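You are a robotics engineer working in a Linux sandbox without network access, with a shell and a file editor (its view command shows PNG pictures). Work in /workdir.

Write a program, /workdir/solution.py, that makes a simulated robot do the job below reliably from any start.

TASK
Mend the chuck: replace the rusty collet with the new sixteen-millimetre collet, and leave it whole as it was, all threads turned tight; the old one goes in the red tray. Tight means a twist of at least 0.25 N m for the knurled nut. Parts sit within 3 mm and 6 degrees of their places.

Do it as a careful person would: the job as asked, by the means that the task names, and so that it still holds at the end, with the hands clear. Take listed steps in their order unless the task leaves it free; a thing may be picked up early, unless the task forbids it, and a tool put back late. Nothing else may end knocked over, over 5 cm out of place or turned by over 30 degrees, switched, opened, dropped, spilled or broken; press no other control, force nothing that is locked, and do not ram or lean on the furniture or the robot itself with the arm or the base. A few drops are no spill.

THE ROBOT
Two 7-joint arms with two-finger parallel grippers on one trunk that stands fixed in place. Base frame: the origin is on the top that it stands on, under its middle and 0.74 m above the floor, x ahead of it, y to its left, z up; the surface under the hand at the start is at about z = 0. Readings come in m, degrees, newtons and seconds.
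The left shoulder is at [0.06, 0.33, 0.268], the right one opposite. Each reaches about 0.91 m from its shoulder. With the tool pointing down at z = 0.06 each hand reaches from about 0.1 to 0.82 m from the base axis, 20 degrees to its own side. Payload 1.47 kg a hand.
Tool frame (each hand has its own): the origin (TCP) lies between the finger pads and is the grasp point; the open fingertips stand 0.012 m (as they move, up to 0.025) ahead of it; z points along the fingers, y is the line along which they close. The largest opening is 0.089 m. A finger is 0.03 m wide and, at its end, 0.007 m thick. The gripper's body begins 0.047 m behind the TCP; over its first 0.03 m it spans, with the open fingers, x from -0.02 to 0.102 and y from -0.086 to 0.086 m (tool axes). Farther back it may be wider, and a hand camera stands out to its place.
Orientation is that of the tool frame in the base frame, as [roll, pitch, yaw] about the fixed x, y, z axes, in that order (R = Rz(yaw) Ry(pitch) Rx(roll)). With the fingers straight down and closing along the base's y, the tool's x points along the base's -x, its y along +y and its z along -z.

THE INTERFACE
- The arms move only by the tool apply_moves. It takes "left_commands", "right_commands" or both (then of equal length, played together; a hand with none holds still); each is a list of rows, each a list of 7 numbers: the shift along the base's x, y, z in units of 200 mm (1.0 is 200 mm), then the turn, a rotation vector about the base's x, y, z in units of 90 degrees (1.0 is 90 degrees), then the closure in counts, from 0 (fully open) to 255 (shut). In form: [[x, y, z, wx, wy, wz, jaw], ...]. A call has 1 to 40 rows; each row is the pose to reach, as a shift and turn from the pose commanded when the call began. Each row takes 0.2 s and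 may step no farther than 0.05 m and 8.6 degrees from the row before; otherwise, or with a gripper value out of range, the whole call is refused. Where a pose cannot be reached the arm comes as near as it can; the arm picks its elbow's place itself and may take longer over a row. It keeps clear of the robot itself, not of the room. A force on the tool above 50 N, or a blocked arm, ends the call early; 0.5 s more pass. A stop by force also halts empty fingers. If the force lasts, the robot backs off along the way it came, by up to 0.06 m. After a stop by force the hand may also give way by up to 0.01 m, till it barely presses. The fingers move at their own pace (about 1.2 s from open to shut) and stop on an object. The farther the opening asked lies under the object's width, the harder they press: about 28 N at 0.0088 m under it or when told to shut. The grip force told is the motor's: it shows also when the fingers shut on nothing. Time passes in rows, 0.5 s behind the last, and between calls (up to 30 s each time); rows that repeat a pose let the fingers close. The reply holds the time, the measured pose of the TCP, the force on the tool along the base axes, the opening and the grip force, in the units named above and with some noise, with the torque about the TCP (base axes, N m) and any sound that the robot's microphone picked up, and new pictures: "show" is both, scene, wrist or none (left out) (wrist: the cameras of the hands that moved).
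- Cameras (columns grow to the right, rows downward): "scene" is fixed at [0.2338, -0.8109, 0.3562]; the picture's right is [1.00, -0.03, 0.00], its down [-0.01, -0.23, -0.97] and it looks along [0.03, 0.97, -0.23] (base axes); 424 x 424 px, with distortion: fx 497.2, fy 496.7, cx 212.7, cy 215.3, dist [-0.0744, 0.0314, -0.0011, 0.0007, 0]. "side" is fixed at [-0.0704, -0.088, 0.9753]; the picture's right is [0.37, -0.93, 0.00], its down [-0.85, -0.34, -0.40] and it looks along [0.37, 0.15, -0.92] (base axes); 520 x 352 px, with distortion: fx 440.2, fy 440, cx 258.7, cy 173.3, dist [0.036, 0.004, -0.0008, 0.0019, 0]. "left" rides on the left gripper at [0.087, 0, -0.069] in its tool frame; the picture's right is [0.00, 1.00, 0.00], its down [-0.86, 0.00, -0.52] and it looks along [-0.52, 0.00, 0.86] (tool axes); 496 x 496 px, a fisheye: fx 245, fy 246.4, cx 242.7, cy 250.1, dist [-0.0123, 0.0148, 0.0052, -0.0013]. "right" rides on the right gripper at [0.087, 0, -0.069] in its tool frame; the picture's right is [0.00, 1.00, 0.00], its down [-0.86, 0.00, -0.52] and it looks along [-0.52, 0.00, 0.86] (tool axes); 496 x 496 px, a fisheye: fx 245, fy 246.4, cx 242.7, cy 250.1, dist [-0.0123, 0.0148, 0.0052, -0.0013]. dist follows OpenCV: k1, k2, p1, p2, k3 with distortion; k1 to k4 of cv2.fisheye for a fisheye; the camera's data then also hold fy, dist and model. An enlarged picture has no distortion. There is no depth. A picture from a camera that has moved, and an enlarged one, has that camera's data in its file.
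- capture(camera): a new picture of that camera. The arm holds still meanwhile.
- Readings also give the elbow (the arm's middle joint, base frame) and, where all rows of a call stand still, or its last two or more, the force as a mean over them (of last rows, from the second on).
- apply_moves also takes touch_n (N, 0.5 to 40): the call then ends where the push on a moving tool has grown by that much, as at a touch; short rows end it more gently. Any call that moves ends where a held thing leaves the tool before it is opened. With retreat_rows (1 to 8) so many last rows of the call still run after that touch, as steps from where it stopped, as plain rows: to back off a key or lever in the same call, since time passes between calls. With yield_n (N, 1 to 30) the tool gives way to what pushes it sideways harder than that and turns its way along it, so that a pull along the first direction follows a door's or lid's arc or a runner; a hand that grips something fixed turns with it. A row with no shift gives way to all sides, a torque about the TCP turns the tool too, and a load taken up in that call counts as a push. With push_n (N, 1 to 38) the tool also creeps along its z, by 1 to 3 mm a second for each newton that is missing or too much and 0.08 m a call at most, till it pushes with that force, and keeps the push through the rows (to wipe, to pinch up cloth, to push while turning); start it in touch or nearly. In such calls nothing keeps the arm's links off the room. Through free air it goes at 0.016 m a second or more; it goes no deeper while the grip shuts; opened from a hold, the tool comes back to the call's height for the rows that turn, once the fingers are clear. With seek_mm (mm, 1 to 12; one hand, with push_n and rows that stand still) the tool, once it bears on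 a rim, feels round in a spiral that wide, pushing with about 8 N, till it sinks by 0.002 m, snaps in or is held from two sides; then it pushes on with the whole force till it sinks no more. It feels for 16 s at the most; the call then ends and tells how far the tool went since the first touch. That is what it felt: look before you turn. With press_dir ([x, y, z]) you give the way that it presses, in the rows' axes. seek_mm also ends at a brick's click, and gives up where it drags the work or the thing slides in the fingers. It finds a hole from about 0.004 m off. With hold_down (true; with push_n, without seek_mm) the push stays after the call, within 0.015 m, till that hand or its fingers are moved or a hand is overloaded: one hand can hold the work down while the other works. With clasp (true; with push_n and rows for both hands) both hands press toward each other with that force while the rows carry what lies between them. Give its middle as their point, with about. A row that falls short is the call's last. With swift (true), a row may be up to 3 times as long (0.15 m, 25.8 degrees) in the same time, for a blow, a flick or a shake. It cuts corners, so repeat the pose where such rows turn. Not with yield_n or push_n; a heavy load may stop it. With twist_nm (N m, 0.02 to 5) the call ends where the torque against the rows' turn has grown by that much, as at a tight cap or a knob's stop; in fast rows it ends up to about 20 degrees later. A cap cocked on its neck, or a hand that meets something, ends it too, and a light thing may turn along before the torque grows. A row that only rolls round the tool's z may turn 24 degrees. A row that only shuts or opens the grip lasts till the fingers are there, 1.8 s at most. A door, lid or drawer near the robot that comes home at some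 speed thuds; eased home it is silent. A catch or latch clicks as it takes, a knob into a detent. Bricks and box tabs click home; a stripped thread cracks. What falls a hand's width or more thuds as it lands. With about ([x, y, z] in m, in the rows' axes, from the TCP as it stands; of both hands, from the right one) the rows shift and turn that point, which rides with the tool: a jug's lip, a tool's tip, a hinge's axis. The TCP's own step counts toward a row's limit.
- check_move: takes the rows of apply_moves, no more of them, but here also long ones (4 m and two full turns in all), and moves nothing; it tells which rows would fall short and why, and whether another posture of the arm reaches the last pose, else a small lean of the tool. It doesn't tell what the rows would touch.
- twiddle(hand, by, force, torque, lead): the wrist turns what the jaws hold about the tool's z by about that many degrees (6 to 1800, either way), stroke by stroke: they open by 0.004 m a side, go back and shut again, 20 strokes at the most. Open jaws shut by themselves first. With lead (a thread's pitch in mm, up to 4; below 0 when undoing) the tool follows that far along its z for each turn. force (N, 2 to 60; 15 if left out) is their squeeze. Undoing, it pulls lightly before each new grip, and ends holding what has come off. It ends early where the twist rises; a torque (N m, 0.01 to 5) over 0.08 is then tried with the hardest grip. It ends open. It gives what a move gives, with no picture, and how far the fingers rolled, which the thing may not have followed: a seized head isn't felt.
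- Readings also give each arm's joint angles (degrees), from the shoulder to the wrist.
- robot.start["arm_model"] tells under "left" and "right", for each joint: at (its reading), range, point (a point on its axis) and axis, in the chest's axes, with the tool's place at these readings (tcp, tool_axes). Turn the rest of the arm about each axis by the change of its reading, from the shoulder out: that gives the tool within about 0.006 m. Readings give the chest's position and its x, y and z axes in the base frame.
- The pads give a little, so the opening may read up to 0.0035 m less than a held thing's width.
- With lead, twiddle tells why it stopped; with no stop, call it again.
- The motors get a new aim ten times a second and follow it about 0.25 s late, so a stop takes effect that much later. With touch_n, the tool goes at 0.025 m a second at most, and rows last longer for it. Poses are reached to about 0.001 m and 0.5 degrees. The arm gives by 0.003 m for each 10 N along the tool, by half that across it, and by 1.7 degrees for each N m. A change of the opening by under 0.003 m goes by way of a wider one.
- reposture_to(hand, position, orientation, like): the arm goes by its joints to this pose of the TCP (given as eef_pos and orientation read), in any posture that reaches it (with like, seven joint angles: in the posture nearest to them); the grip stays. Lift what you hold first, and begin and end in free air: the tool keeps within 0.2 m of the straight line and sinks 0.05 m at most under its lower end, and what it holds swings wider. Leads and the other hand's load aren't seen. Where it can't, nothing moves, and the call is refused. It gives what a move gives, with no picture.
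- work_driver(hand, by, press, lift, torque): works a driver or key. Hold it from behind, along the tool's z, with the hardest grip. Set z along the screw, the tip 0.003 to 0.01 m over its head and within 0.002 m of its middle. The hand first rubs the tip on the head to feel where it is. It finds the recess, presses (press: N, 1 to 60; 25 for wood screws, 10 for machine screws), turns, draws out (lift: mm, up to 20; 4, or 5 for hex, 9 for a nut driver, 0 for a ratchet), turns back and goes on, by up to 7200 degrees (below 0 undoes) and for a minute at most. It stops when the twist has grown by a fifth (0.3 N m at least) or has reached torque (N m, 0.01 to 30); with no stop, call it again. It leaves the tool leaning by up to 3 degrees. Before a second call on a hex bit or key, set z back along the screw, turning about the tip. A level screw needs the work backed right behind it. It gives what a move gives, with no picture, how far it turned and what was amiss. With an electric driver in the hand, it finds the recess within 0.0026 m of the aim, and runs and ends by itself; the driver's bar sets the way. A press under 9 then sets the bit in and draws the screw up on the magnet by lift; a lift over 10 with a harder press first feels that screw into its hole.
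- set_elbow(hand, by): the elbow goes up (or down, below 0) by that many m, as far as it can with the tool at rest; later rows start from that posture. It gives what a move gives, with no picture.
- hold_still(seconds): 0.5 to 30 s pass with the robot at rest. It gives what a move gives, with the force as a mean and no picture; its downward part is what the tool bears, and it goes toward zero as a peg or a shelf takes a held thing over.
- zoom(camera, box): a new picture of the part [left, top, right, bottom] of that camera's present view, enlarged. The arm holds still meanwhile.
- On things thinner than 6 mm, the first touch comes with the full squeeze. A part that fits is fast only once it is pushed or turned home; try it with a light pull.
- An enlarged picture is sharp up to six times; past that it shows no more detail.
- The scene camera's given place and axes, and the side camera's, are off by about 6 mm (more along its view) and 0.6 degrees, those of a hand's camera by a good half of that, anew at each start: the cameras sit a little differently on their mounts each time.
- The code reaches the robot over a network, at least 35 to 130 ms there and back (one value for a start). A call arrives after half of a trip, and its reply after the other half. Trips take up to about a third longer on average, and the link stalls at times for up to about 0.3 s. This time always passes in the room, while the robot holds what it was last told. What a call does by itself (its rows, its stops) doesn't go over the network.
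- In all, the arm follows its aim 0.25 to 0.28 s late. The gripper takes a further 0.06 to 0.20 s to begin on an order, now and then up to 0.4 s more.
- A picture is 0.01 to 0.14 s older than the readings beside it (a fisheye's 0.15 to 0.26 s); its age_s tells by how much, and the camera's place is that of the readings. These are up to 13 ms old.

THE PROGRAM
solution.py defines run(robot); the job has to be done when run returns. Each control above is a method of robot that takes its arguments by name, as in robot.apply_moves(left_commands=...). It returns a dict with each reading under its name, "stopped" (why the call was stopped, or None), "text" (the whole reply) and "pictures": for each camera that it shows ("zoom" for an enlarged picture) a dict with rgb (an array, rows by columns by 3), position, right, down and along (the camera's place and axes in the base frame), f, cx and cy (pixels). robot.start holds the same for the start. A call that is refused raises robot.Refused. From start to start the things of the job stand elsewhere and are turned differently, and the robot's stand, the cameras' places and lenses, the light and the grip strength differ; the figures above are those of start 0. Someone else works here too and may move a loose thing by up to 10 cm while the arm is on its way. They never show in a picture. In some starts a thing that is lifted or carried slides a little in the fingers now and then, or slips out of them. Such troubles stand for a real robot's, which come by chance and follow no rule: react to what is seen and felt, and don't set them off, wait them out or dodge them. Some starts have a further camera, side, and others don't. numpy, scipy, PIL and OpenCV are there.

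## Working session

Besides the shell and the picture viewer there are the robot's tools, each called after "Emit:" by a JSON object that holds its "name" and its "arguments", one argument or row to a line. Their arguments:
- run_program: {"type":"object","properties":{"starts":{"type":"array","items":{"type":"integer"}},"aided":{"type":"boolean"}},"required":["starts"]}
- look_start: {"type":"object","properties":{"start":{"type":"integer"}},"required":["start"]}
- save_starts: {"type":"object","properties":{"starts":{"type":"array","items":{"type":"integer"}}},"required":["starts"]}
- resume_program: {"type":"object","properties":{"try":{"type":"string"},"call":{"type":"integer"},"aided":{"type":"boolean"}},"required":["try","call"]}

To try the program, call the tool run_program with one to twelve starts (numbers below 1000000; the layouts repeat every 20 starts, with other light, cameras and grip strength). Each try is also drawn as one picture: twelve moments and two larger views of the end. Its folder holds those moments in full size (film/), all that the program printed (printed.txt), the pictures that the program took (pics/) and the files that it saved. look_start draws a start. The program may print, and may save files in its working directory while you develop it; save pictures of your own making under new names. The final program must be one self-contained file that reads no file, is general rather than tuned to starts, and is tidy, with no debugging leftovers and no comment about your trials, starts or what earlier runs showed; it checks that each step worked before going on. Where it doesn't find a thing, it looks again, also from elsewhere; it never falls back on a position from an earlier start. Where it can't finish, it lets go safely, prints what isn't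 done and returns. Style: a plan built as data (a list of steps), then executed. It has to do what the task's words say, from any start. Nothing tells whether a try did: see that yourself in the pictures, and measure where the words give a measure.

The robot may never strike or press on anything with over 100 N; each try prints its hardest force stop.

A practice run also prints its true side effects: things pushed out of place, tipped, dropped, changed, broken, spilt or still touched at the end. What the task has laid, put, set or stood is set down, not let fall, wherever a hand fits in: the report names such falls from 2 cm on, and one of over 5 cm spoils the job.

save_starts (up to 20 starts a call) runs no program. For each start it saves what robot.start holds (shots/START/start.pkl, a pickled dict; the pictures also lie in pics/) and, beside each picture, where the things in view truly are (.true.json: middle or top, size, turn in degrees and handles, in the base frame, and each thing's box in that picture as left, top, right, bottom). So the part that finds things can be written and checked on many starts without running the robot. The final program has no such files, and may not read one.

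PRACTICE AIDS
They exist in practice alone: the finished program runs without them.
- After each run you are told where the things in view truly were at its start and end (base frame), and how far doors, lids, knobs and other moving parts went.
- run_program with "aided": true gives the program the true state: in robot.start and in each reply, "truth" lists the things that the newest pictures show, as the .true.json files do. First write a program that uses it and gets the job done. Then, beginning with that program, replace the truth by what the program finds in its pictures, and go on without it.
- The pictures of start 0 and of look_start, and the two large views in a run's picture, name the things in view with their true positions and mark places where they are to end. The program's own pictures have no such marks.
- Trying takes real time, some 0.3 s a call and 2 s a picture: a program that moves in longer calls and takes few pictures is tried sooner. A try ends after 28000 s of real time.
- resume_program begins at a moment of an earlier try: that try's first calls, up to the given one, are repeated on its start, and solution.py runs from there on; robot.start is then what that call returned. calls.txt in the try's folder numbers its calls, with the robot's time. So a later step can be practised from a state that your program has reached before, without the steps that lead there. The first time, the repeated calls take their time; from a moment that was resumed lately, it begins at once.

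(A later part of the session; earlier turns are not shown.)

```bash
cd /workdir && ls && ls dev runs && cat dev/base.py dev/kin.py dev/grid.py && cat solution.py
```

```text
dev
pics
runs
shots
solution.py
start0
view
dev:
base.py
grid.py
kin.py
mont.py

runs:
002_start0
003_start0
004_start0
005_start0
006_start0
007_start0
008_start1
008_start11
008_start4
008_start8
009_start0
009_start11
010_start0
010_start3
import numpy as np, cv2, pickle
from scipy.spatial.transform import Rotation as Rot
from PIL import Image
class Arm:
    def __init__(s, robot, side):
        s.robot=robot; s.side=side; s.r=robot.start; s.jaw=0
    def pos(s): return np.array(s.r[s.side+'_eef_pos'])
    def rot(s): return Rot.from_euler('xyz', s.r[s.side+'_orientation'], degrees=True)
    def rep(s,tag=''):
        r=s.r;k=s.side
        print(tag,'t',r['time'],r[k+'_eef_pos'],r[k+'_orientation'],'F',r[k+'_ft_force'],'M',r[k+'_moment'],'gap',r[k+'_finger_gap'],r[k+'_gripper_force'],r[k+'_joint angles'],r['stopped'])
    def go(s,p=None,R=None,jaw=None,step=0.04,hold=0,**kw):
        p=s.pos() if p is None else np.array(p,float)
        R=s.rot() if R is None else R
        if jaw is not None: s.jaw=jaw
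        d=p-s.pos(); w=(R*s.rot().inv()).as_rotvec(degrees=True)
        n=int(max(1,np.ceil(np.linalg.norm(d)/step),np.ceil(np.linalg.norm(w)/8)))
        rows=[[*(d*(i+1)/n/0.2),*(w*(i+1)/n/90),s.jaw] for i in range(n)]
        rows+= [rows[-1]]*hold
        s.r=s.robot.apply_moves(**{s.side+'_commands':[[float(x) for x in r] for r in rows]},**kw)
        s.rep('go')
        return s.r
def down(yaw=0,pitch=0):
    return Rot.from_euler('z',yaw,degrees=True)*Rot.from_euler('y',pitch,degrees=True)*Rot.from_euler('xyz',[180,0,180],degrees=True)
def jawof(w): return float(np.clip(255*(1-w/0.089),0,255))
def truth(r,name):
    for t in r['truth'] if isinstance(r['truth'],list) else r['truth']['things']:
        if t['name']==name: return t
import numpy as np
from scipy.spatial.transform import Rotation as Rot
def turn(axis, angle):
    return Rot.from_rotvec(np.asarray(axis, float) * np.radians(angle)).as_matrix()
class Chain:
    def __init__(s, start, side):
        m=start['arm_model'][side]; C=np.array(start['chest axes']).T; o=np.array(start['chest position'])
        s.at=np.array(m['at']); s.range=np.array(m['range'])
        s.point=np.array(m['point'])@C.T+o; s.axis=np.array(m['axis'])@C.T; s.axis/=np.linalg.norm(s.axis,axis=1)[:,None]
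        s.tcp=C@m['tcp']+o; s.R=C@np.array(m['tool_axes']).T
    def fk(s,q):
        Rs=Rot.from_rotvec(s.axis*np.radians(q-s.at)[:,None]).as_matrix()
        R=np.eye(3); t=np.zeros(3); P=[];A=[]
        for Ri,p,a in zip(Rs,s.point,s.axis):
            P.append(R@p+t); A.append(R@a)
            t=t+R@(p-Ri@p); R=R@Ri
        return R@s.tcp+t, R@s.R, np.array(P), np.array(A)
    def ik(s,p,R,q0):
        q=np.array(q0,float); free=[0,1,3,4,5,6]
        for _ in range(40):
            t,Rt,P,A=s.fk(q)
            e=np.r_[p-t,0.3*Rot.from_matrix(R@Rt.T).as_rotvec()]
            if np.abs(e).max()<2e-4: return q
            J=np.vstack([np.cross(A,t-P).T,0.3*A.T])[:,free]
            d=np.degrees(np.linalg.solve(J.T@J+1e-4*np.eye(6),J.T@e))
            q[free]+=d*min(1,25/np.abs(d).max())
        return None
import sys,cv2,numpy as np
out=sys.argv[1]; cols=int(sys.argv[2]); sz=int(sys.argv[3]); fs=sys.argv[4:]
ims=[]
for f in fs:
    im=cv2.imread(f); k=sz/max(im.shape[:2]); im=cv2.resize(im,None,fx=k,fy=k,interpolation=cv2.INTER_CUBIC if k>1 else cv2.INTER_AREA)
    c=np.zeros((sz,sz,3),np.uint8); c[:im.shape[0],:im.shape[1]]=im[:sz,:sz]
    p=f.split('/'); cv2.putText(c,(p[1] if len(p)>2 else '')+' '+p[-1][:-4],(3,14),0,0.45,(0,255,255),1)
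    ims.append(c)
while len(ims)%cols: ims.append(np.zeros_like(ims[0]))
cv2.imwrite(out,np.vstack([np.hstack(ims[i:i+cols]) for i in range(0,len(ims),cols)]))
import numpy as np, cv2, pickle
from scipy.spatial.transform import Rotation as Rot
from PIL import Image
class Arm:
    def __init__(s, robot, side):
        s.robot=robot; s.side=side; s.r=robot.start; s.jaw=0
    def pos(s): return np.array(s.r[s.side+'_eef_pos'])
    def rot(s): return Rot.from_euler('xyz', s.r[s.side+'_orientation'], degrees=True)
    def rep(s,tag=''):
        if not s.r['stopped']: return
        r=s.r;k=s.side
        print(tag,'t',r['time'],r[k+'_eef_pos'],r[k+'_orientation'],'F',r[k+'_ft_force'],'M',r[k+'_moment'],'gap',r[k+'_finger_gap'],r[k+'_gripper_force'],r[k+'_joint angles'],r['stopped'])
    def go(s,p=None,R=None,jaw=None,step=0.04,hold=0,**kw):
        p=s.pos() if p is None else np.array(p,float)
        R=s.rot() if R is None else R
        if jaw is not None: s.jaw=jaw
        d=p-s.pos(); w=(R*s.rot().inv()).as_rotvec(degrees=True)
        n=int(max(1,np.ceil(np.linalg.norm(d)/step),np.ceil(np.linalg.norm(w)/8)))
        rows=[[*(d*(i+1)/n/0.2),*(w*(i+1)/n/90),s.jaw] for i in range(n)]
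        rows+= [rows[-1]]*hold
        s.r=s.robot.apply_moves(**{s.side+'_commands':[[float(x) for x in r] for r in rows]},**kw)
        s.rep('go')
        return s.r
def down(yaw=0,pitch=0):
    return Rot.from_euler('z',yaw,degrees=True)*Rot.from_euler('y',pitch,degrees=True)*Rot.from_euler('xyz',[180,0,180],degrees=True)
def jawof(w): return float(np.clip(255*(1-w/0.089),0,255))
def truth(r,name):
    for t in r['truth'] if isinstance(r['truth'],list) else r['truth']['things']:
        if t['name']==name: return t
import numpy as np
from scipy.spatial.transform import Rotation as Rot
def turn(axis, angle):
    return Rot.from_rotvec(np.asarray(axis, float) * np.radians(angle)).as_matrix()
class Chain:
    def __init__(s, start, side):
        m=start['arm_model'][side]; C=np.array(start['chest axes']).T; o=np.array(start['chest position'])
        s.at=np.array(m['at']); s.range=np.array(m['range'])
        s.point=np.array(m['point'])@C.T+o; s.axis=np.array(m['axis'])@C.T; s.axis/=np.linalg.norm(s.axis,axis=1)[:,None]
        s.tcp=C@m['tcp']+o; s.R=C@np.array(m['tool_axes']).T
    def fk(s,q):
        Rs=Rot.from_rotvec(s.axis*np.radians(q-s.at)[:,None]).as_matrix()
        R=np.eye(3); t=np.zeros(3); P=[];A=[]
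        for Ri,p,a in zip(Rs,s.point,s.axis):
            P.append(R@p+t); A.append(R@a)
            t=t+R@(p-Ri@p); R=R@Ri
        return R@s.tcp+t, R@s.R, np.array(P), np.array(A)
    def ik(s,p,R,q0):
        q=np.array(q0,float); free=[0,1,3,4,5,6]
        for _ in range(40):
            t,Rt,P,A=s.fk(q)
            e=np.r_[p-t,0.3*Rot.from_matrix(R@Rt.T).as_rotvec()]
            if np.abs(e).max()<2e-4: return q
            J=np.vstack([np.cross(A,t-P).T,0.3*A.T])[:,free]
            d=np.degrees(np.linalg.solve(J.T@J+1e-4*np.eye(6),J.T@e))
            q[free]+=d*min(1,25/np.abs(d).max())
        return None
import time
def extra(r): return [l for l in r['text'].split('\n') if not l.startswith(('left_','right_','chest','time'))]
def tool(heading,lean=0):
    return (Rot.from_euler('z',heading,degrees=True)*Rot.from_euler('y',lean,degrees=True)*Rot.from_euler('x',180,degrees=True))
SH={'left':np.array([0.06,0.33]),'right':np.array([0.06,-0.33])}
def az(side,p): d=np.array(p[:2])-SH[side]; return np.degrees(np.arctan2(d[1],d[0]))
def post(A,p,off,lean=0):
    c=Chain(A.robot.start,A.side); sg=1 if A.side=='right' else -1
    a=az(A.side,p); R=tool(a+off,lean)
    q=c.ik(np.array(p),R.as_matrix(),[sg*a,0,0,130,0,50,-sg*off])
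    print('like',np.round(q,1))
    A.r=A.robot.reposture_to(hand=A.side,position=[float(x) for x in p],orientation=[float(x) for x in R.as_euler('xyz',degrees=True)],like=[float(x) for x in q])
    A.rep('post'); print(extra(A.r))
def roll(A,deg,dz,step=22,**kw):
    n=int(np.ceil(abs(deg)/step))
    rows=[[0,0,dz*(i+1)/n/0.2,0,0,deg*(i+1)/n/90,A.jaw] for i in range(n)]
    A.r=A.robot.apply_moves(**{A.side+'_commands':rows},**kw); A.rep('roll')

def run(robot):
    L=Arm(robot,'left'); A=Arm(robot,'right')
    c=np.array(truth(robot.start,'knurled nut')['centre'])
    post(L,[0.33,0.33,0.6],0); A.r=L.r
    post(A,[c[0],c[1],0.3],-100)
    A.go([c[0],c[1],0.11],jaw=jawof(0.062),hold=2)
    A.go([c[0],c[1],0.095],hold=2)
    A.go(jaw=255)
    out=[]
    def log(): out.append((round(A.r['right_orientation'][2]),truth(A.r,'knurled nut')['yaw'],A.r['right_moment'][2],*([A.r['stopped'][:60]] if A.r['stopped'] else []),*[l for l in extra(A.r) if 'allow' not in l and 'stopped' not in l]))
    for j in range(4): roll(A,1,0); log()
    roll(A,190,0.0008); log(); print('undo',out); out=[]
    roll(A,-150,-0.0006); log()
    for j in range(30): roll(A,-4,0); log()
    print('tight',out, A.r['right_gripper_force'])
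```

```bash
cd /workdir && python3 -c "
import pickle,json,glob
s=pickle.load(open('shots/0/start.pkl','rb'))
for k,v in s.items():
    if k=='pictures':
        for c,p in v.items(): print(c,{a:(b if a!='rgb' else b.shape) for a,b in p.items()})
    else: print(k,':',str(v)[:1500])
"; cat shots/0/pics/000_side.true.json | head -c 3000
```

```text
stopped : None
text : time: 0.0
left_eef_pos: [0.3807, 0.0922, 0.2972]
left_orientation: [180.0, 0.0, -179.9]
left_ft_force: [0.2, 0.1, 0.5]
left_moment: [0.0, 0.01, 0.05]
left_finger_gap: 0.0889
left_gripper_force: 0.1
left_joint angles: [37.2, -15.4, -0.6, 121.5, -0.2, 73.9, -143.3]
left_elbow: [0.0396, 0.3483, 0.5636]
right_eef_pos: [0.3791, -0.2651, 0.3464]
right_orientation: [180.0, 0.0, -179.9]
right_ft_force: [0.4, 0.3, -0.4]
right_moment: [0.02, 0.0, -0.02]
right_finger_gap: 0.0888
right_gripper_force: 0.2
right_joint angles: [73.7, -44.6, -40.3, 123.3, -27.1, 93.2, -139.1]
right_elbow: [0.0424, -0.5121, 0.5051]
chest position: [-0.0001, 0.0001, 0.268]
chest axes: [[1.0, 0.0004, 0.0], [-0.0004, 1.0, 0.0], [0.0, 0.0, 1.0]]
time : 0.0
left_eef_pos : [0.3807, 0.0922, 0.2972]
left_orientation : [180.0, 0.0, -179.9]
left_ft_force : [0.2, 0.1, 0.5]
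left_moment : [0.0, 0.01, 0.05]
left_finger_gap : 0.0889
left_gripper_force : 0.1
left_joint angles : [37.2, -15.4, -0.6, 121.5, -0.2, 73.9, -143.3]
left_elbow : [0.0396, 0.3483, 0.5636]
right_eef_pos : [0.3791, -0.2651, 0.3464]
right_orientation : [180.0, 0.0, -179.9]
right_ft_force : [0.4, 0.3, -0.4]
right_moment : [0.02, 0.0, -0.02]
right_finger_gap : 0.0888
right_gripper_force : 0.2
right_joint angles : [73.7, -44.6, -40.3, 123.3, -27.1, 93.2, -139.1]
right_elbow : [0.0424, -0.5121, 0.5051]
chest position : [-0.0001, 0.0001, 0.268]
chest axes : [[1.0, 0.0004, 0.0], [-0.0004, 1.0, 0.0], [0.0, 0.0, 1.0]]
scene {'position': array([ 0.2338, -0.8109,  0.3562]), 'right': array([ 0.9995, -0.0329,  0.    ]), 'down': array([-0.0077, -0.2347, -0.972 ]), 'along': array([ 0.032 ,  0.9715, -0.2348]), 'f': 497.2, 'cx': 212.7, 'cy': 215.3, 'fy': 496.7, 'dist': array([-0.0744,  0.0314, -0.0011,  0.0007,  0.    ]), 'model': 'radial', 'age_s': 0.022, 'rgb': (424, 424, 3)}
right {'position': array([ 0.2926, -0.2647,  0.415 ]), 'right': array([ 7.e-04,  1.e+00, -2.e-04]), 'down': array([ 8.554e-01, -5.000e-04,  5.179e-01]), 'along': array([ 5.179e-01, -5.000e-04, -8.554e-01]), 'f': 245.0, 'cx': 242.7, 'cy': 250.1, 'fy': 246.4, 'dist': array([-0.0123,  0.0148,  0.0052, -0.0013]), 'model': 'fisheye', 'age_s': 0.188, 'rgb': (496, 496, 3)}
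left {'position': array([0.2946, 0.0933, 0.3664]), 'right': array([ 1.e-03,  1.e+00, -3.e-04]), 'down': array([ 8.558e-01, -7.000e-04,  5.174e-01]), 'along': array([ 0.5174, -0.0009, -0.8558]), 'f': 245.0, 'cx': 242.7, 'cy': 250.1, 'fy': 246.4, 'dist': array([-0.0123,  0.0148,  0.0052, -0.0013]), 'model': 'fisheye', 'age_s': 0.176, 'rgb': (496, 496, 3)}
side {'position': array([-0.0704, -0.088 ,  0.9753]), 'right': array([ 0.3735, -0.9276,  0.    ]), 'down': array([-0.8496, -0.342 , -0.4016]), 'along': array([ 0.3725,  0.15  , -0.9158]), 'f': 440.2, 'cx': 258.7, 'cy': 173.3, 'fy': 440.0, 'dist': array([ 0.036 ,  0.004 , -0.0008,  0.0019,  0.    ]), 'model': 'radial', 'age_s': 0.029, 'rgb': (352, 520, 3)}
arm_model : {'left': {'at': [37.24, -15.44, -0.6, 121.51, -0.17, 73.92, -143.26], 'range': [[-175.0, 175.0], [-116.0, 118.0], [-175.0, 175.0], [-3.0, 181.0], [-175.0, 175.0], [-95.0, 178.0], [-175.0, 175.0]], 'point': [[0.06, 0.33, 0.0], [0.06, 0.33, 0.0], [-0.0021, 0.3772, 0.2825], [0.0385, 0.347, 0.2964], [0.3197, 0.1377, 0.2761], [0.3197, 0.1377, 0.2761], [0.3806, 0.0922, 0.1791]], 'axis': [[0.0, 0.0, -1.0], [0.6052, 0.7961, 0.0], [0.212, -0.1612, -0.9639], [0.5971, 0.8021, -0.0028], [-0.7703, 0.5744, 0.2768], [0.5978, 0.8017, 0.0], [-0.0001, 0.0, 1.0]], 'slides': [False, False, False, False, False, False, False], 'tcp': [0.3806, 0.0922, 0.0293], 'tool_axes': [[-1.0, -0.0005, -0.0001], [-0.0005, 1.0, 0.0], [0.0001, 0.0, -1.0]]}, 'right': {'at': [73.68, -44.6, -40.28, 123.28, -27.07, 93.23, -139.15], 'range': [[-175.0, 175.0], [-116.0, 118.0], [-175.0, 175.0], [-3.0, 181.0], [-175.0, 175.0], [-95.0, 178.0], [-175.0, 175.0]], 'point': [[0.06, -0.33, 0.0], [0.06, -0.33, 0.0], [0.0022, -0.5274, 0.2087], [0.0428, -0.5096, 0.2368], [0.3213, -0.3149, 0.3253], [0.3213, -0.3149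, 0.3253], [0.3789, -0.2652, 0.2283]], 'axis': [[0.0, 0.0, 1.0], [-0.9597, 0.281, 0.0], [-0.1973, -0.6738, 0.7121], [-0.6028, 0.6562, 0.454], [0.7546, 0.6537, 0.0571], [-0.6547, 0.7559, -0.0003], [0.0007, 0.0002, -1.0]], 'slides': [False, False, False, False, False, False, False], 'tcp': [0.379, -0.2651, 0.0785], 'tool_axes': [[-1.0, -0.0008, -0.0007], [-0.0008, 1.0, 0.0002], [0.0007, 0.0002, -1.0]]}}
{"time_s": 0.0, "things": [{"name": "sixteen-millimetre collet", "centre": [0.418, -0.244, 0.021], "size": [0.032, 0.032, 0.041], "yaw": -34.0, "tilt": 0, "foot_top_z": [0.0, 0.041], "box": [392, 174, 408, 191]}, {"name": "knurled nut", "centre": [0.305, -0.11, 0.083], "size": [0.05, 0.05, 0.028], "yaw": -90.0, "tilt": 0, "foot_top_z": [0.069, 0.097], "box": [320, 183, 346, 208]}, {"name": "rusty collet", "centre": [0.305, -0.11, 0.072], "size": [0.032, 0.032, 0.041], "yaw": -90.0, "tilt": 0, "foot_top_z": [0.051, 0.092], "box": [329, 190, 338, 198]}, {"name": "red tray", "top": [0.184, 0.197, 0.004], "size": [0.132, 0.102], "yaw": -114.0}, {"name": "collet leaflet", "centre": [0.536, 0.068, 0.133], "size": [0.42, 0.193, 0.265], "yaw": -106.0, "tilt": 0, "foot_top_z": [0.0, 0.265], "box": [205, 0, 404, 177]}, {"name": "four-millimetre collet", "centre": [0.29, -0.263, 0.029], "size": [0.032, 0.032, 0.041], "yaw": -115.0, "tilt": 0, "foot_top_z": [0.008, 0.049], "box": [386, 225, 403, 242]}, {"name": "ten-millimetre collet", "centre": [0.267, -0.312, 0.029], "size": [0.032, 0.032, 0.041], "yaw": -98.0, "tilt": 0, "foot_top_z": [0.008, 0.049], "box": [405, 243, 423, 260]}, {"name": "collet block", "centre": [0.263, -0.31, 0.01], "size": [0.16, 0.06, 0.02], "yaw": -115.0, "tilt": 0, "foot_top_z": [0.0, 0.02], "box": [372, 220, 449, 294]}, {"name": "scrap tray", "centre": [0.184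, 0.197, 0.016], "size": [0.14, 0.11, 0.032], "yaw": -114.0, "tilt": 0, "foot_top_z": [0.0, 0.032], "box": [147, 168, 222, 242]}]}
```

View /workdir/start0/pics/000_side.png

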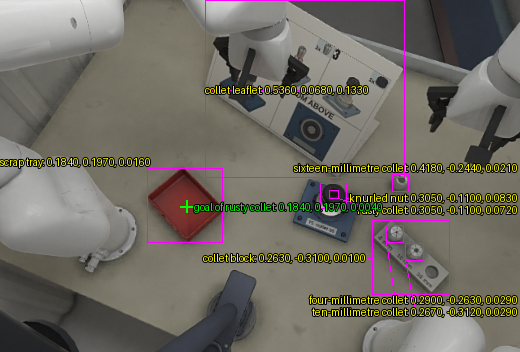

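View /workdir/start0/pics/000_right.png

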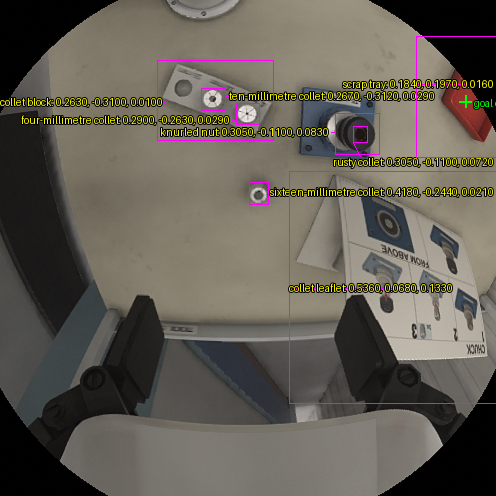

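```bash
cd /workdir && ls view; ls runs/00[2-7]_start0/pics/*.png | wc -l; python3 - <<'E'
import json,glob,pickle,numpy as np
for s in range(20):
    T={}
    for f in glob.glob(f'shots/{s}/pics/*.true.json'):
        for t in json.load(open(f))['things']: T[t['name']]=t
    st=pickle.load(open(f'shots/{s}/start.pkl','rb'))
    g=lambda n: (np.round(T[n]['centre'][:2],3).tolist(),int(T[n]['yaw'])) if n in T else None
    print(s,'chuck',g('knurled nut'),'new',g('sixteen-millimetre collet')[0],'blk',g('collet block'),'tray',g('scrap tray'),'leaf',g('collet leaflet'),'L',np.round(st['left_eef_pos'],2),'R',np.round(st['right_eef_pos'],2))
E
```

```text
a.png
m0.png
m1.png
m2.png
m3.png
m4.png
55
0 chuck ([0.305, -0.11], -90) new [0.418, -0.244] blk ([0.263, -0.31], -115) tray ([0.184, 0.197], -114) leaf ([0.536, 0.068], -106) L [0.38 0.09 0.3 ] R [ 0.38 -0.27  0.35]
1 chuck ([0.305, -0.16], -90) new [0.202, -0.197] blk ([0.204, -0.348], -106) tray ([0.357, 0.235], -121) leaf ([0.527, -0.179], -97) L [0.39 0.06 0.32] R [ 0.33 -0.32  0.36]
2 chuck ([0.305, -0.11], -90) new [0.372, -0.211] blk ([0.255, -0.318], -103) tray ([0.305, 0.181], -105) leaf ([0.604, -0.133], -104) L [0.39 0.04 0.3 ] R [ 0.34 -0.2   0.36]
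3 chuck ([0.305, -0.11], -90) new [0.37, -0.264] blk ([0.202, -0.294], -72) tray ([0.291, 0.152], -113) leaf ([0.583, 0.03], -79) L [0.39 0.07 0.32] R [ 0.38 -0.26  0.31]
4 chuck ([0.305, -0.11], -90) new [0.197, -0.4] blk ([0.413, -0.272], -90) tray ([0.198, 0.15], -104) leaf ([0.566, -0.047], -91) L [0.46 0.03 0.32] R [ 0.1  -0.73  0.33]
5 chuck ([0.305, -0.11], -90) new [0.372, -0.219] blk ([0.193, -0.258], -80) tray ([0.324, 0.296], -84) leaf ([0.596, -0.022], -84) L [0.37 0.12 0.33] R [ 0.38 -0.27  0.33]
6 chuck ([0.305, -0.11], -90) new [0.161, -0.137] blk ([0.389, -0.319], -60) tray ([0.199, 0.216], -64) leaf ([0.534, 0.082], -75) L [0.38 0.08 0.33] R [ 0.38 -0.27  0.32]
7 chuck ([0.255, -0.16], -90) new [0.26, -0.06] blk ([0.278, -0.351], -103) tray None leaf ([0.518, -0.013], -95) L [0.46 0.03 0.37] R [ 0.49 -0.4   0.31]
8 chuck ([0.209, 0.06], -135) new [0.05, -0.209] blk None tray ([0.378, 0.389], -130) leaf ([0.522, 0.037], -125) L [0.5  0.41 0.29] R [ 0.51 -0.06  0.34]
9 chuck ([0.255, -0.01], -90) new [0.242, -0.295] blk ([0.344, -0.186], -116) tray ([0.356, 0.336], -58) leaf ([0.555, -0.034], -85) L [0.37 0.13 0.34] R [ 0.43 -0.18  0.31]
10 chuck ([0.305, -0.01], -90) new [0.39, -0.062] blk ([0.315, -0.188], -104) tray ([0.226, 0.406], -125) leaf ([0.547, 0.087], -89) L [0.33 0.21 0.37] R [ 0.39 -0.05  0.31]
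11 chuck ([0.205, -0.16], -90) new [0.173, -0.483] blk None tray None leaf ([0.471, -0.189], -85) L [ 0.39 -0.02  0.37] R [ 0.07 -0.73  0.36]
12 chuck ([0.305, -0.11], -90) new [0.319, -0.191] blk ([0.379, -0.32], -95) tray ([0.166, 0.142], -63) leaf ([0.526, 0.012], -91) L [0.32 0.04 0.37] R [ 0.36 -0.29  0.33]
13 chuck ([0.305, -0.16], -90) new [0.172, -0.171] blk ([0.318, -0.377], -74) tray ([0.195, 0.098], -113) leaf ([0.565, -0.079], -110) L [ 0.46 -0.03  0.25] R [ 0.4  -0.42  0.31]
14 chuck ([0.279, 0.131], -135) new [0.235, -0.031] blk None tray ([0.499, 0.505], -129) leaf ([0.559, 0.127], -126) L [0.35 0.54 0.38] R [0.39 0.03 0.35]
15 chuck ([0.305, 0.04], -90) new [0.289, -0.083] blk ([0.19, -0.144], -64) tray ([0.388, 0.39], -84) leaf ([0.588, 0.063], -79) L [0.36 0.29 0.34] R [ 0.39 -0.05  0.29]
16 chuck ([0.205, -0.01], -90) new [0.242, -0.286] blk ([0.174, -0.212], -90) tray ([0.256, 0.332], -101) leaf ([0.449, 0.229], -91) L [0.41 0.22 0.32] R [ 0.41 -0.21  0.27]
17 chuck ([0.205, -0.11], -90) new [0.204, -0.44] blk None tray None leaf ([0.502, -0.05], -86) L [ 0.32 -0.03  0.38] R [ 0.08 -0.73  0.36]
18 chuck ([0.305, -0.11], -90) new [0.278, -0.264] blk ([0.191, -0.321], -76) tray ([0.321, 0.164], -89) leaf ([0.608, 0.036], -103) L [0.39 0.05 0.31] R [ 0.4  -0.35  0.3 ]
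19 chuck ([0.205, -0.01], -90) new [0.048, -0.211] blk ([0.282, -0.233], -76) tray ([0.323, 0.347], -100) leaf ([0.499, 0.024], -76) L [0.38 0.26 0.32] R [ 0.38 -0.1   0.3 ]
```

```bash
cd /workdir && ls runs/00[2-7]_start0/pics/*.png | tr '\n' ' '; python3 dev/grid.py view/a.png 5 330 $(ls runs/002_start0/pics/*.png runs/003_start0/pics/*.png | grep -v 000_ | head -20); python3 dev/grid.py view/b.png 5 330 $(ls runs/005_start0/pics/*.png runs/006_start0/pics/*.png runs/007_start0/pics/*.png| grep -v 000_ | head -20)
```

```text
runs/002_start0/pics/000_left.png runs/002_start0/pics/000_right.png runs/002_start0/pics/000_scene.png runs/002_start0/pics/000_side.png runs/002_start0/pics/001_zoom.png runs/002_start0/pics/002_zoom.png runs/002_start0/pics/003_zoom.png runs/002_start0/pics/004_zoom.png runs/002_start0/pics/007_right.png runs/002_start0/pics/009_zoom.png runs/002_start0/pics/012_right.png runs/002_start0/pics/013_zoom.png runs/003_start0/pics/000_left.png runs/003_start0/pics/000_right.png runs/003_start0/pics/000_scene.png runs/003_start0/pics/000_side.png runs/003_start0/pics/006_right.png runs/003_start0/pics/007_zoom.png runs/003_start0/pics/010_zoom.png runs/003_start0/pics/013_zoom.png runs/004_start0/pics/016_zoom.png runs/005_start0/pics/018_zoom.png runs/005_start0/pics/019_right.png runs/005_start0/pics/020_zoom.png runs/005_start0/pics/025_right.png runs/005_start0/pics/026_right.png runs/005_start0/pics/027_right.png runs/005_start0/pics/028_zoom.png runs/005_start0/pics/029_zoom.png runs/005_start0/pics/032_right.png runs/005_start0/pics/034_zoom.png runs/005_start0/pics/038_right.png runs/005_start0/pics/039_zoom.png runs/005_start0/pics/040_zoom.png runs/006_start0/pics/028_right.png runs/006_start0/pics/031_right.png runs/006_start0/pics/033_zoom.png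 runs/006_start0/pics/036_right.png runs/006_start0/pics/037_zoom.png runs/006_start0/pics/038_zoom.png runs/006_start0/pics/043_right.png runs/006_start0/pics/044_right.png runs/006_start0/pics/045_right.png runs/006_start0/pics/046_zoom.png runs/006_start0/pics/051_right.png runs/006_start0/pics/052_right.png runs/006_start0/pics/053_zoom.png runs/006_start0/pics/055_right.png runs/006_start0/pics/056_zoom.png runs/006_start0/pics/058_right.png runs/006_start0/pics/059_right.png runs/006_start0/pics/061_zoom.png runs/007_start0/pics/061_right.png runs/007_start0/pics/071_zoom.png runs/007_start0/pics/074_zoom.png 
```

View /workdir/view/a.png

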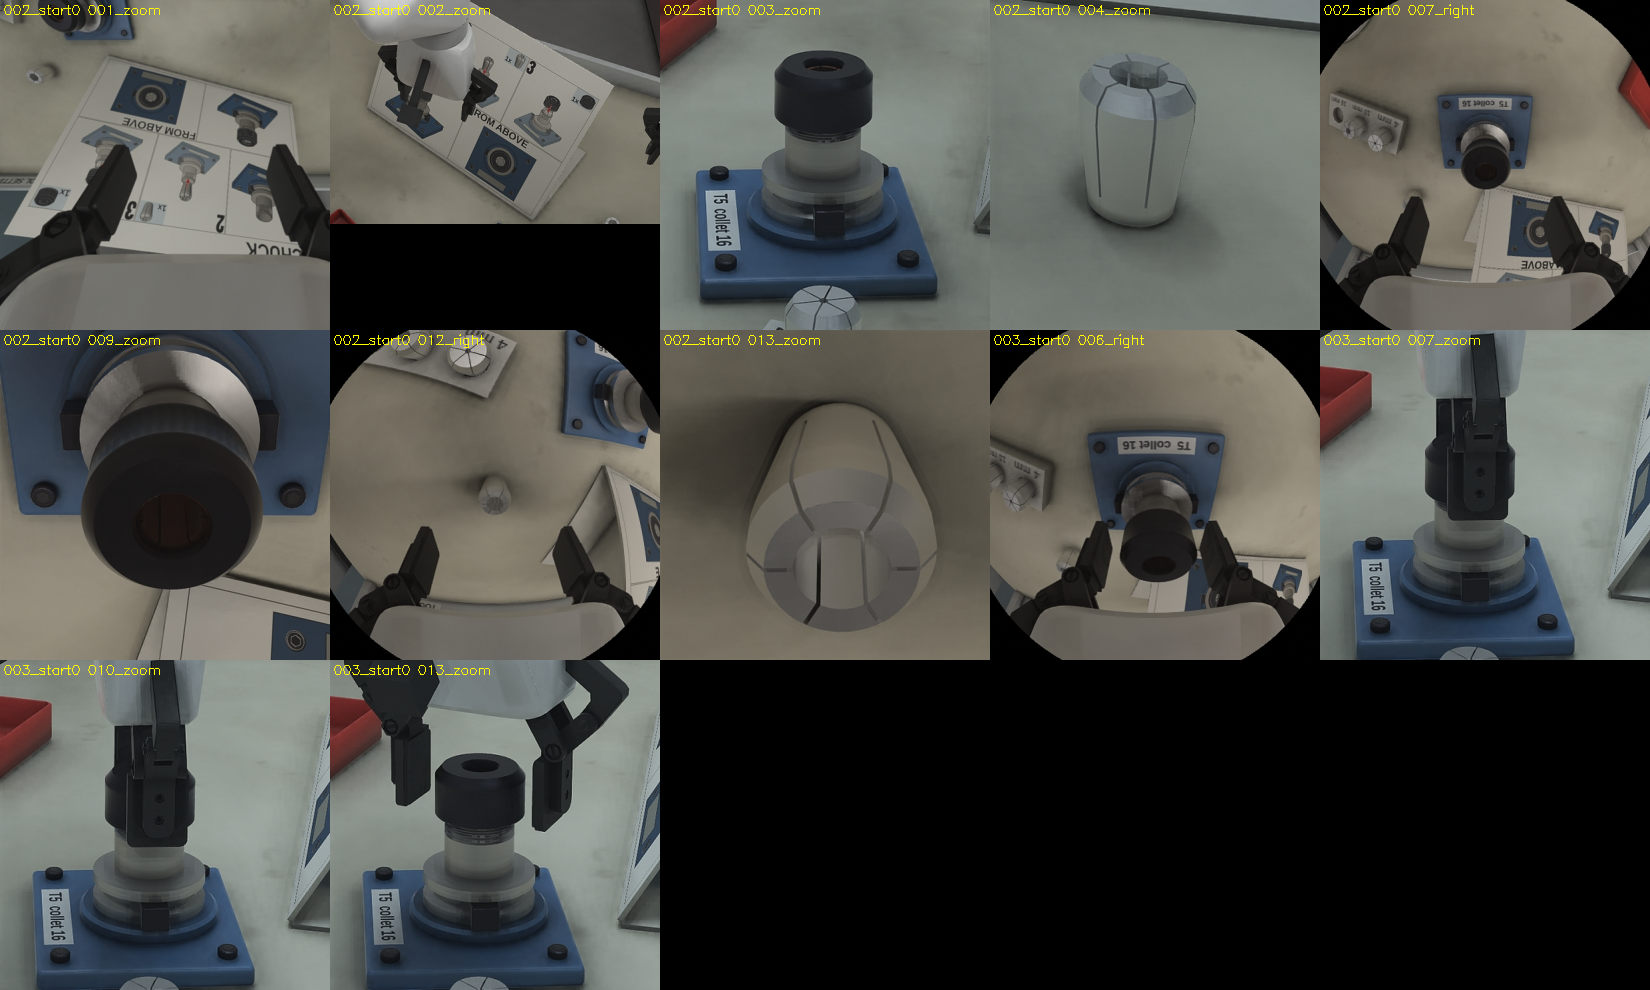

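View /workdir/view/b.png

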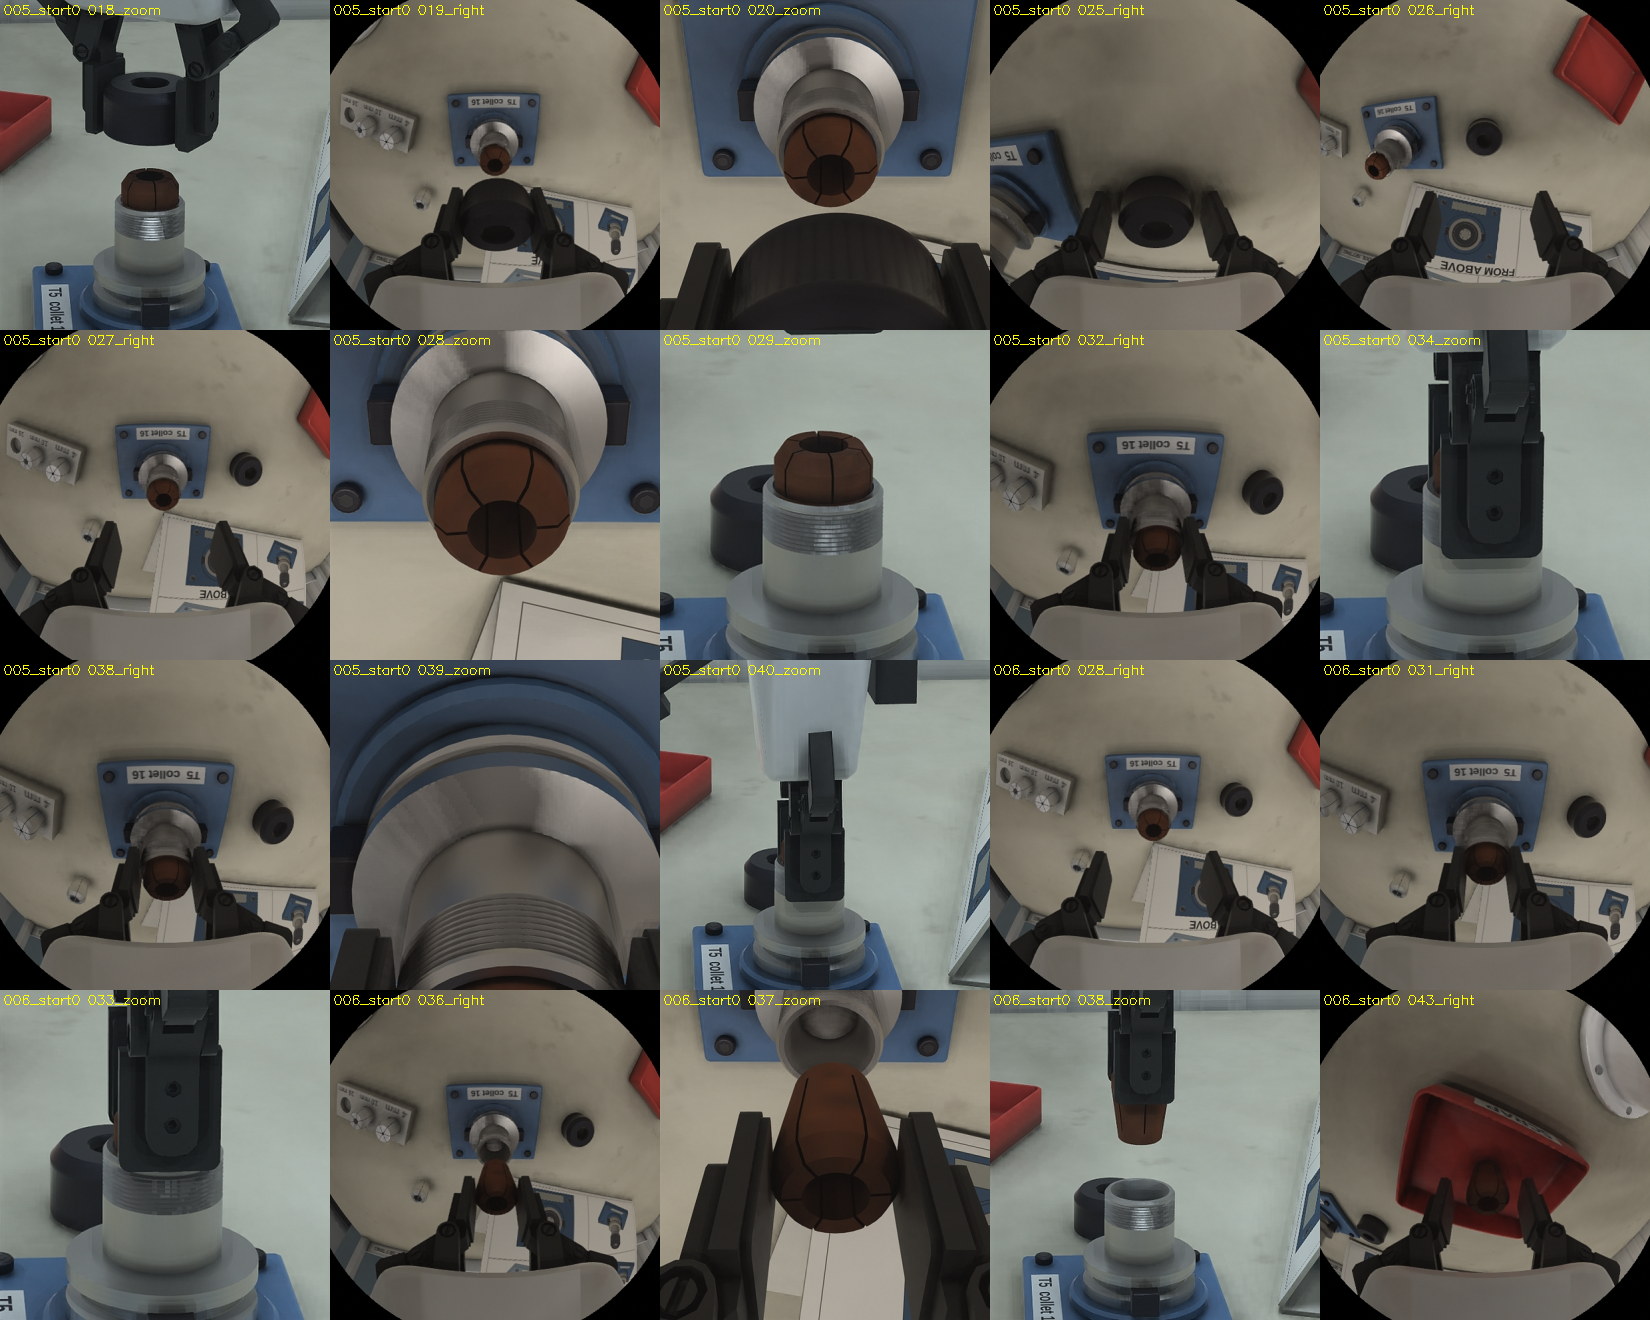

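```bash
cd /workdir && python3 dev/grid.py view/a.png 4 450 $(for s in 1 8 14 11; do echo shots/$s/pics/000_scene.png shots/$s/pics/000_side.png shots/$s/pics/000_right.png shots/$s/pics/000_left.png; done)
```

```text
(no output)
```

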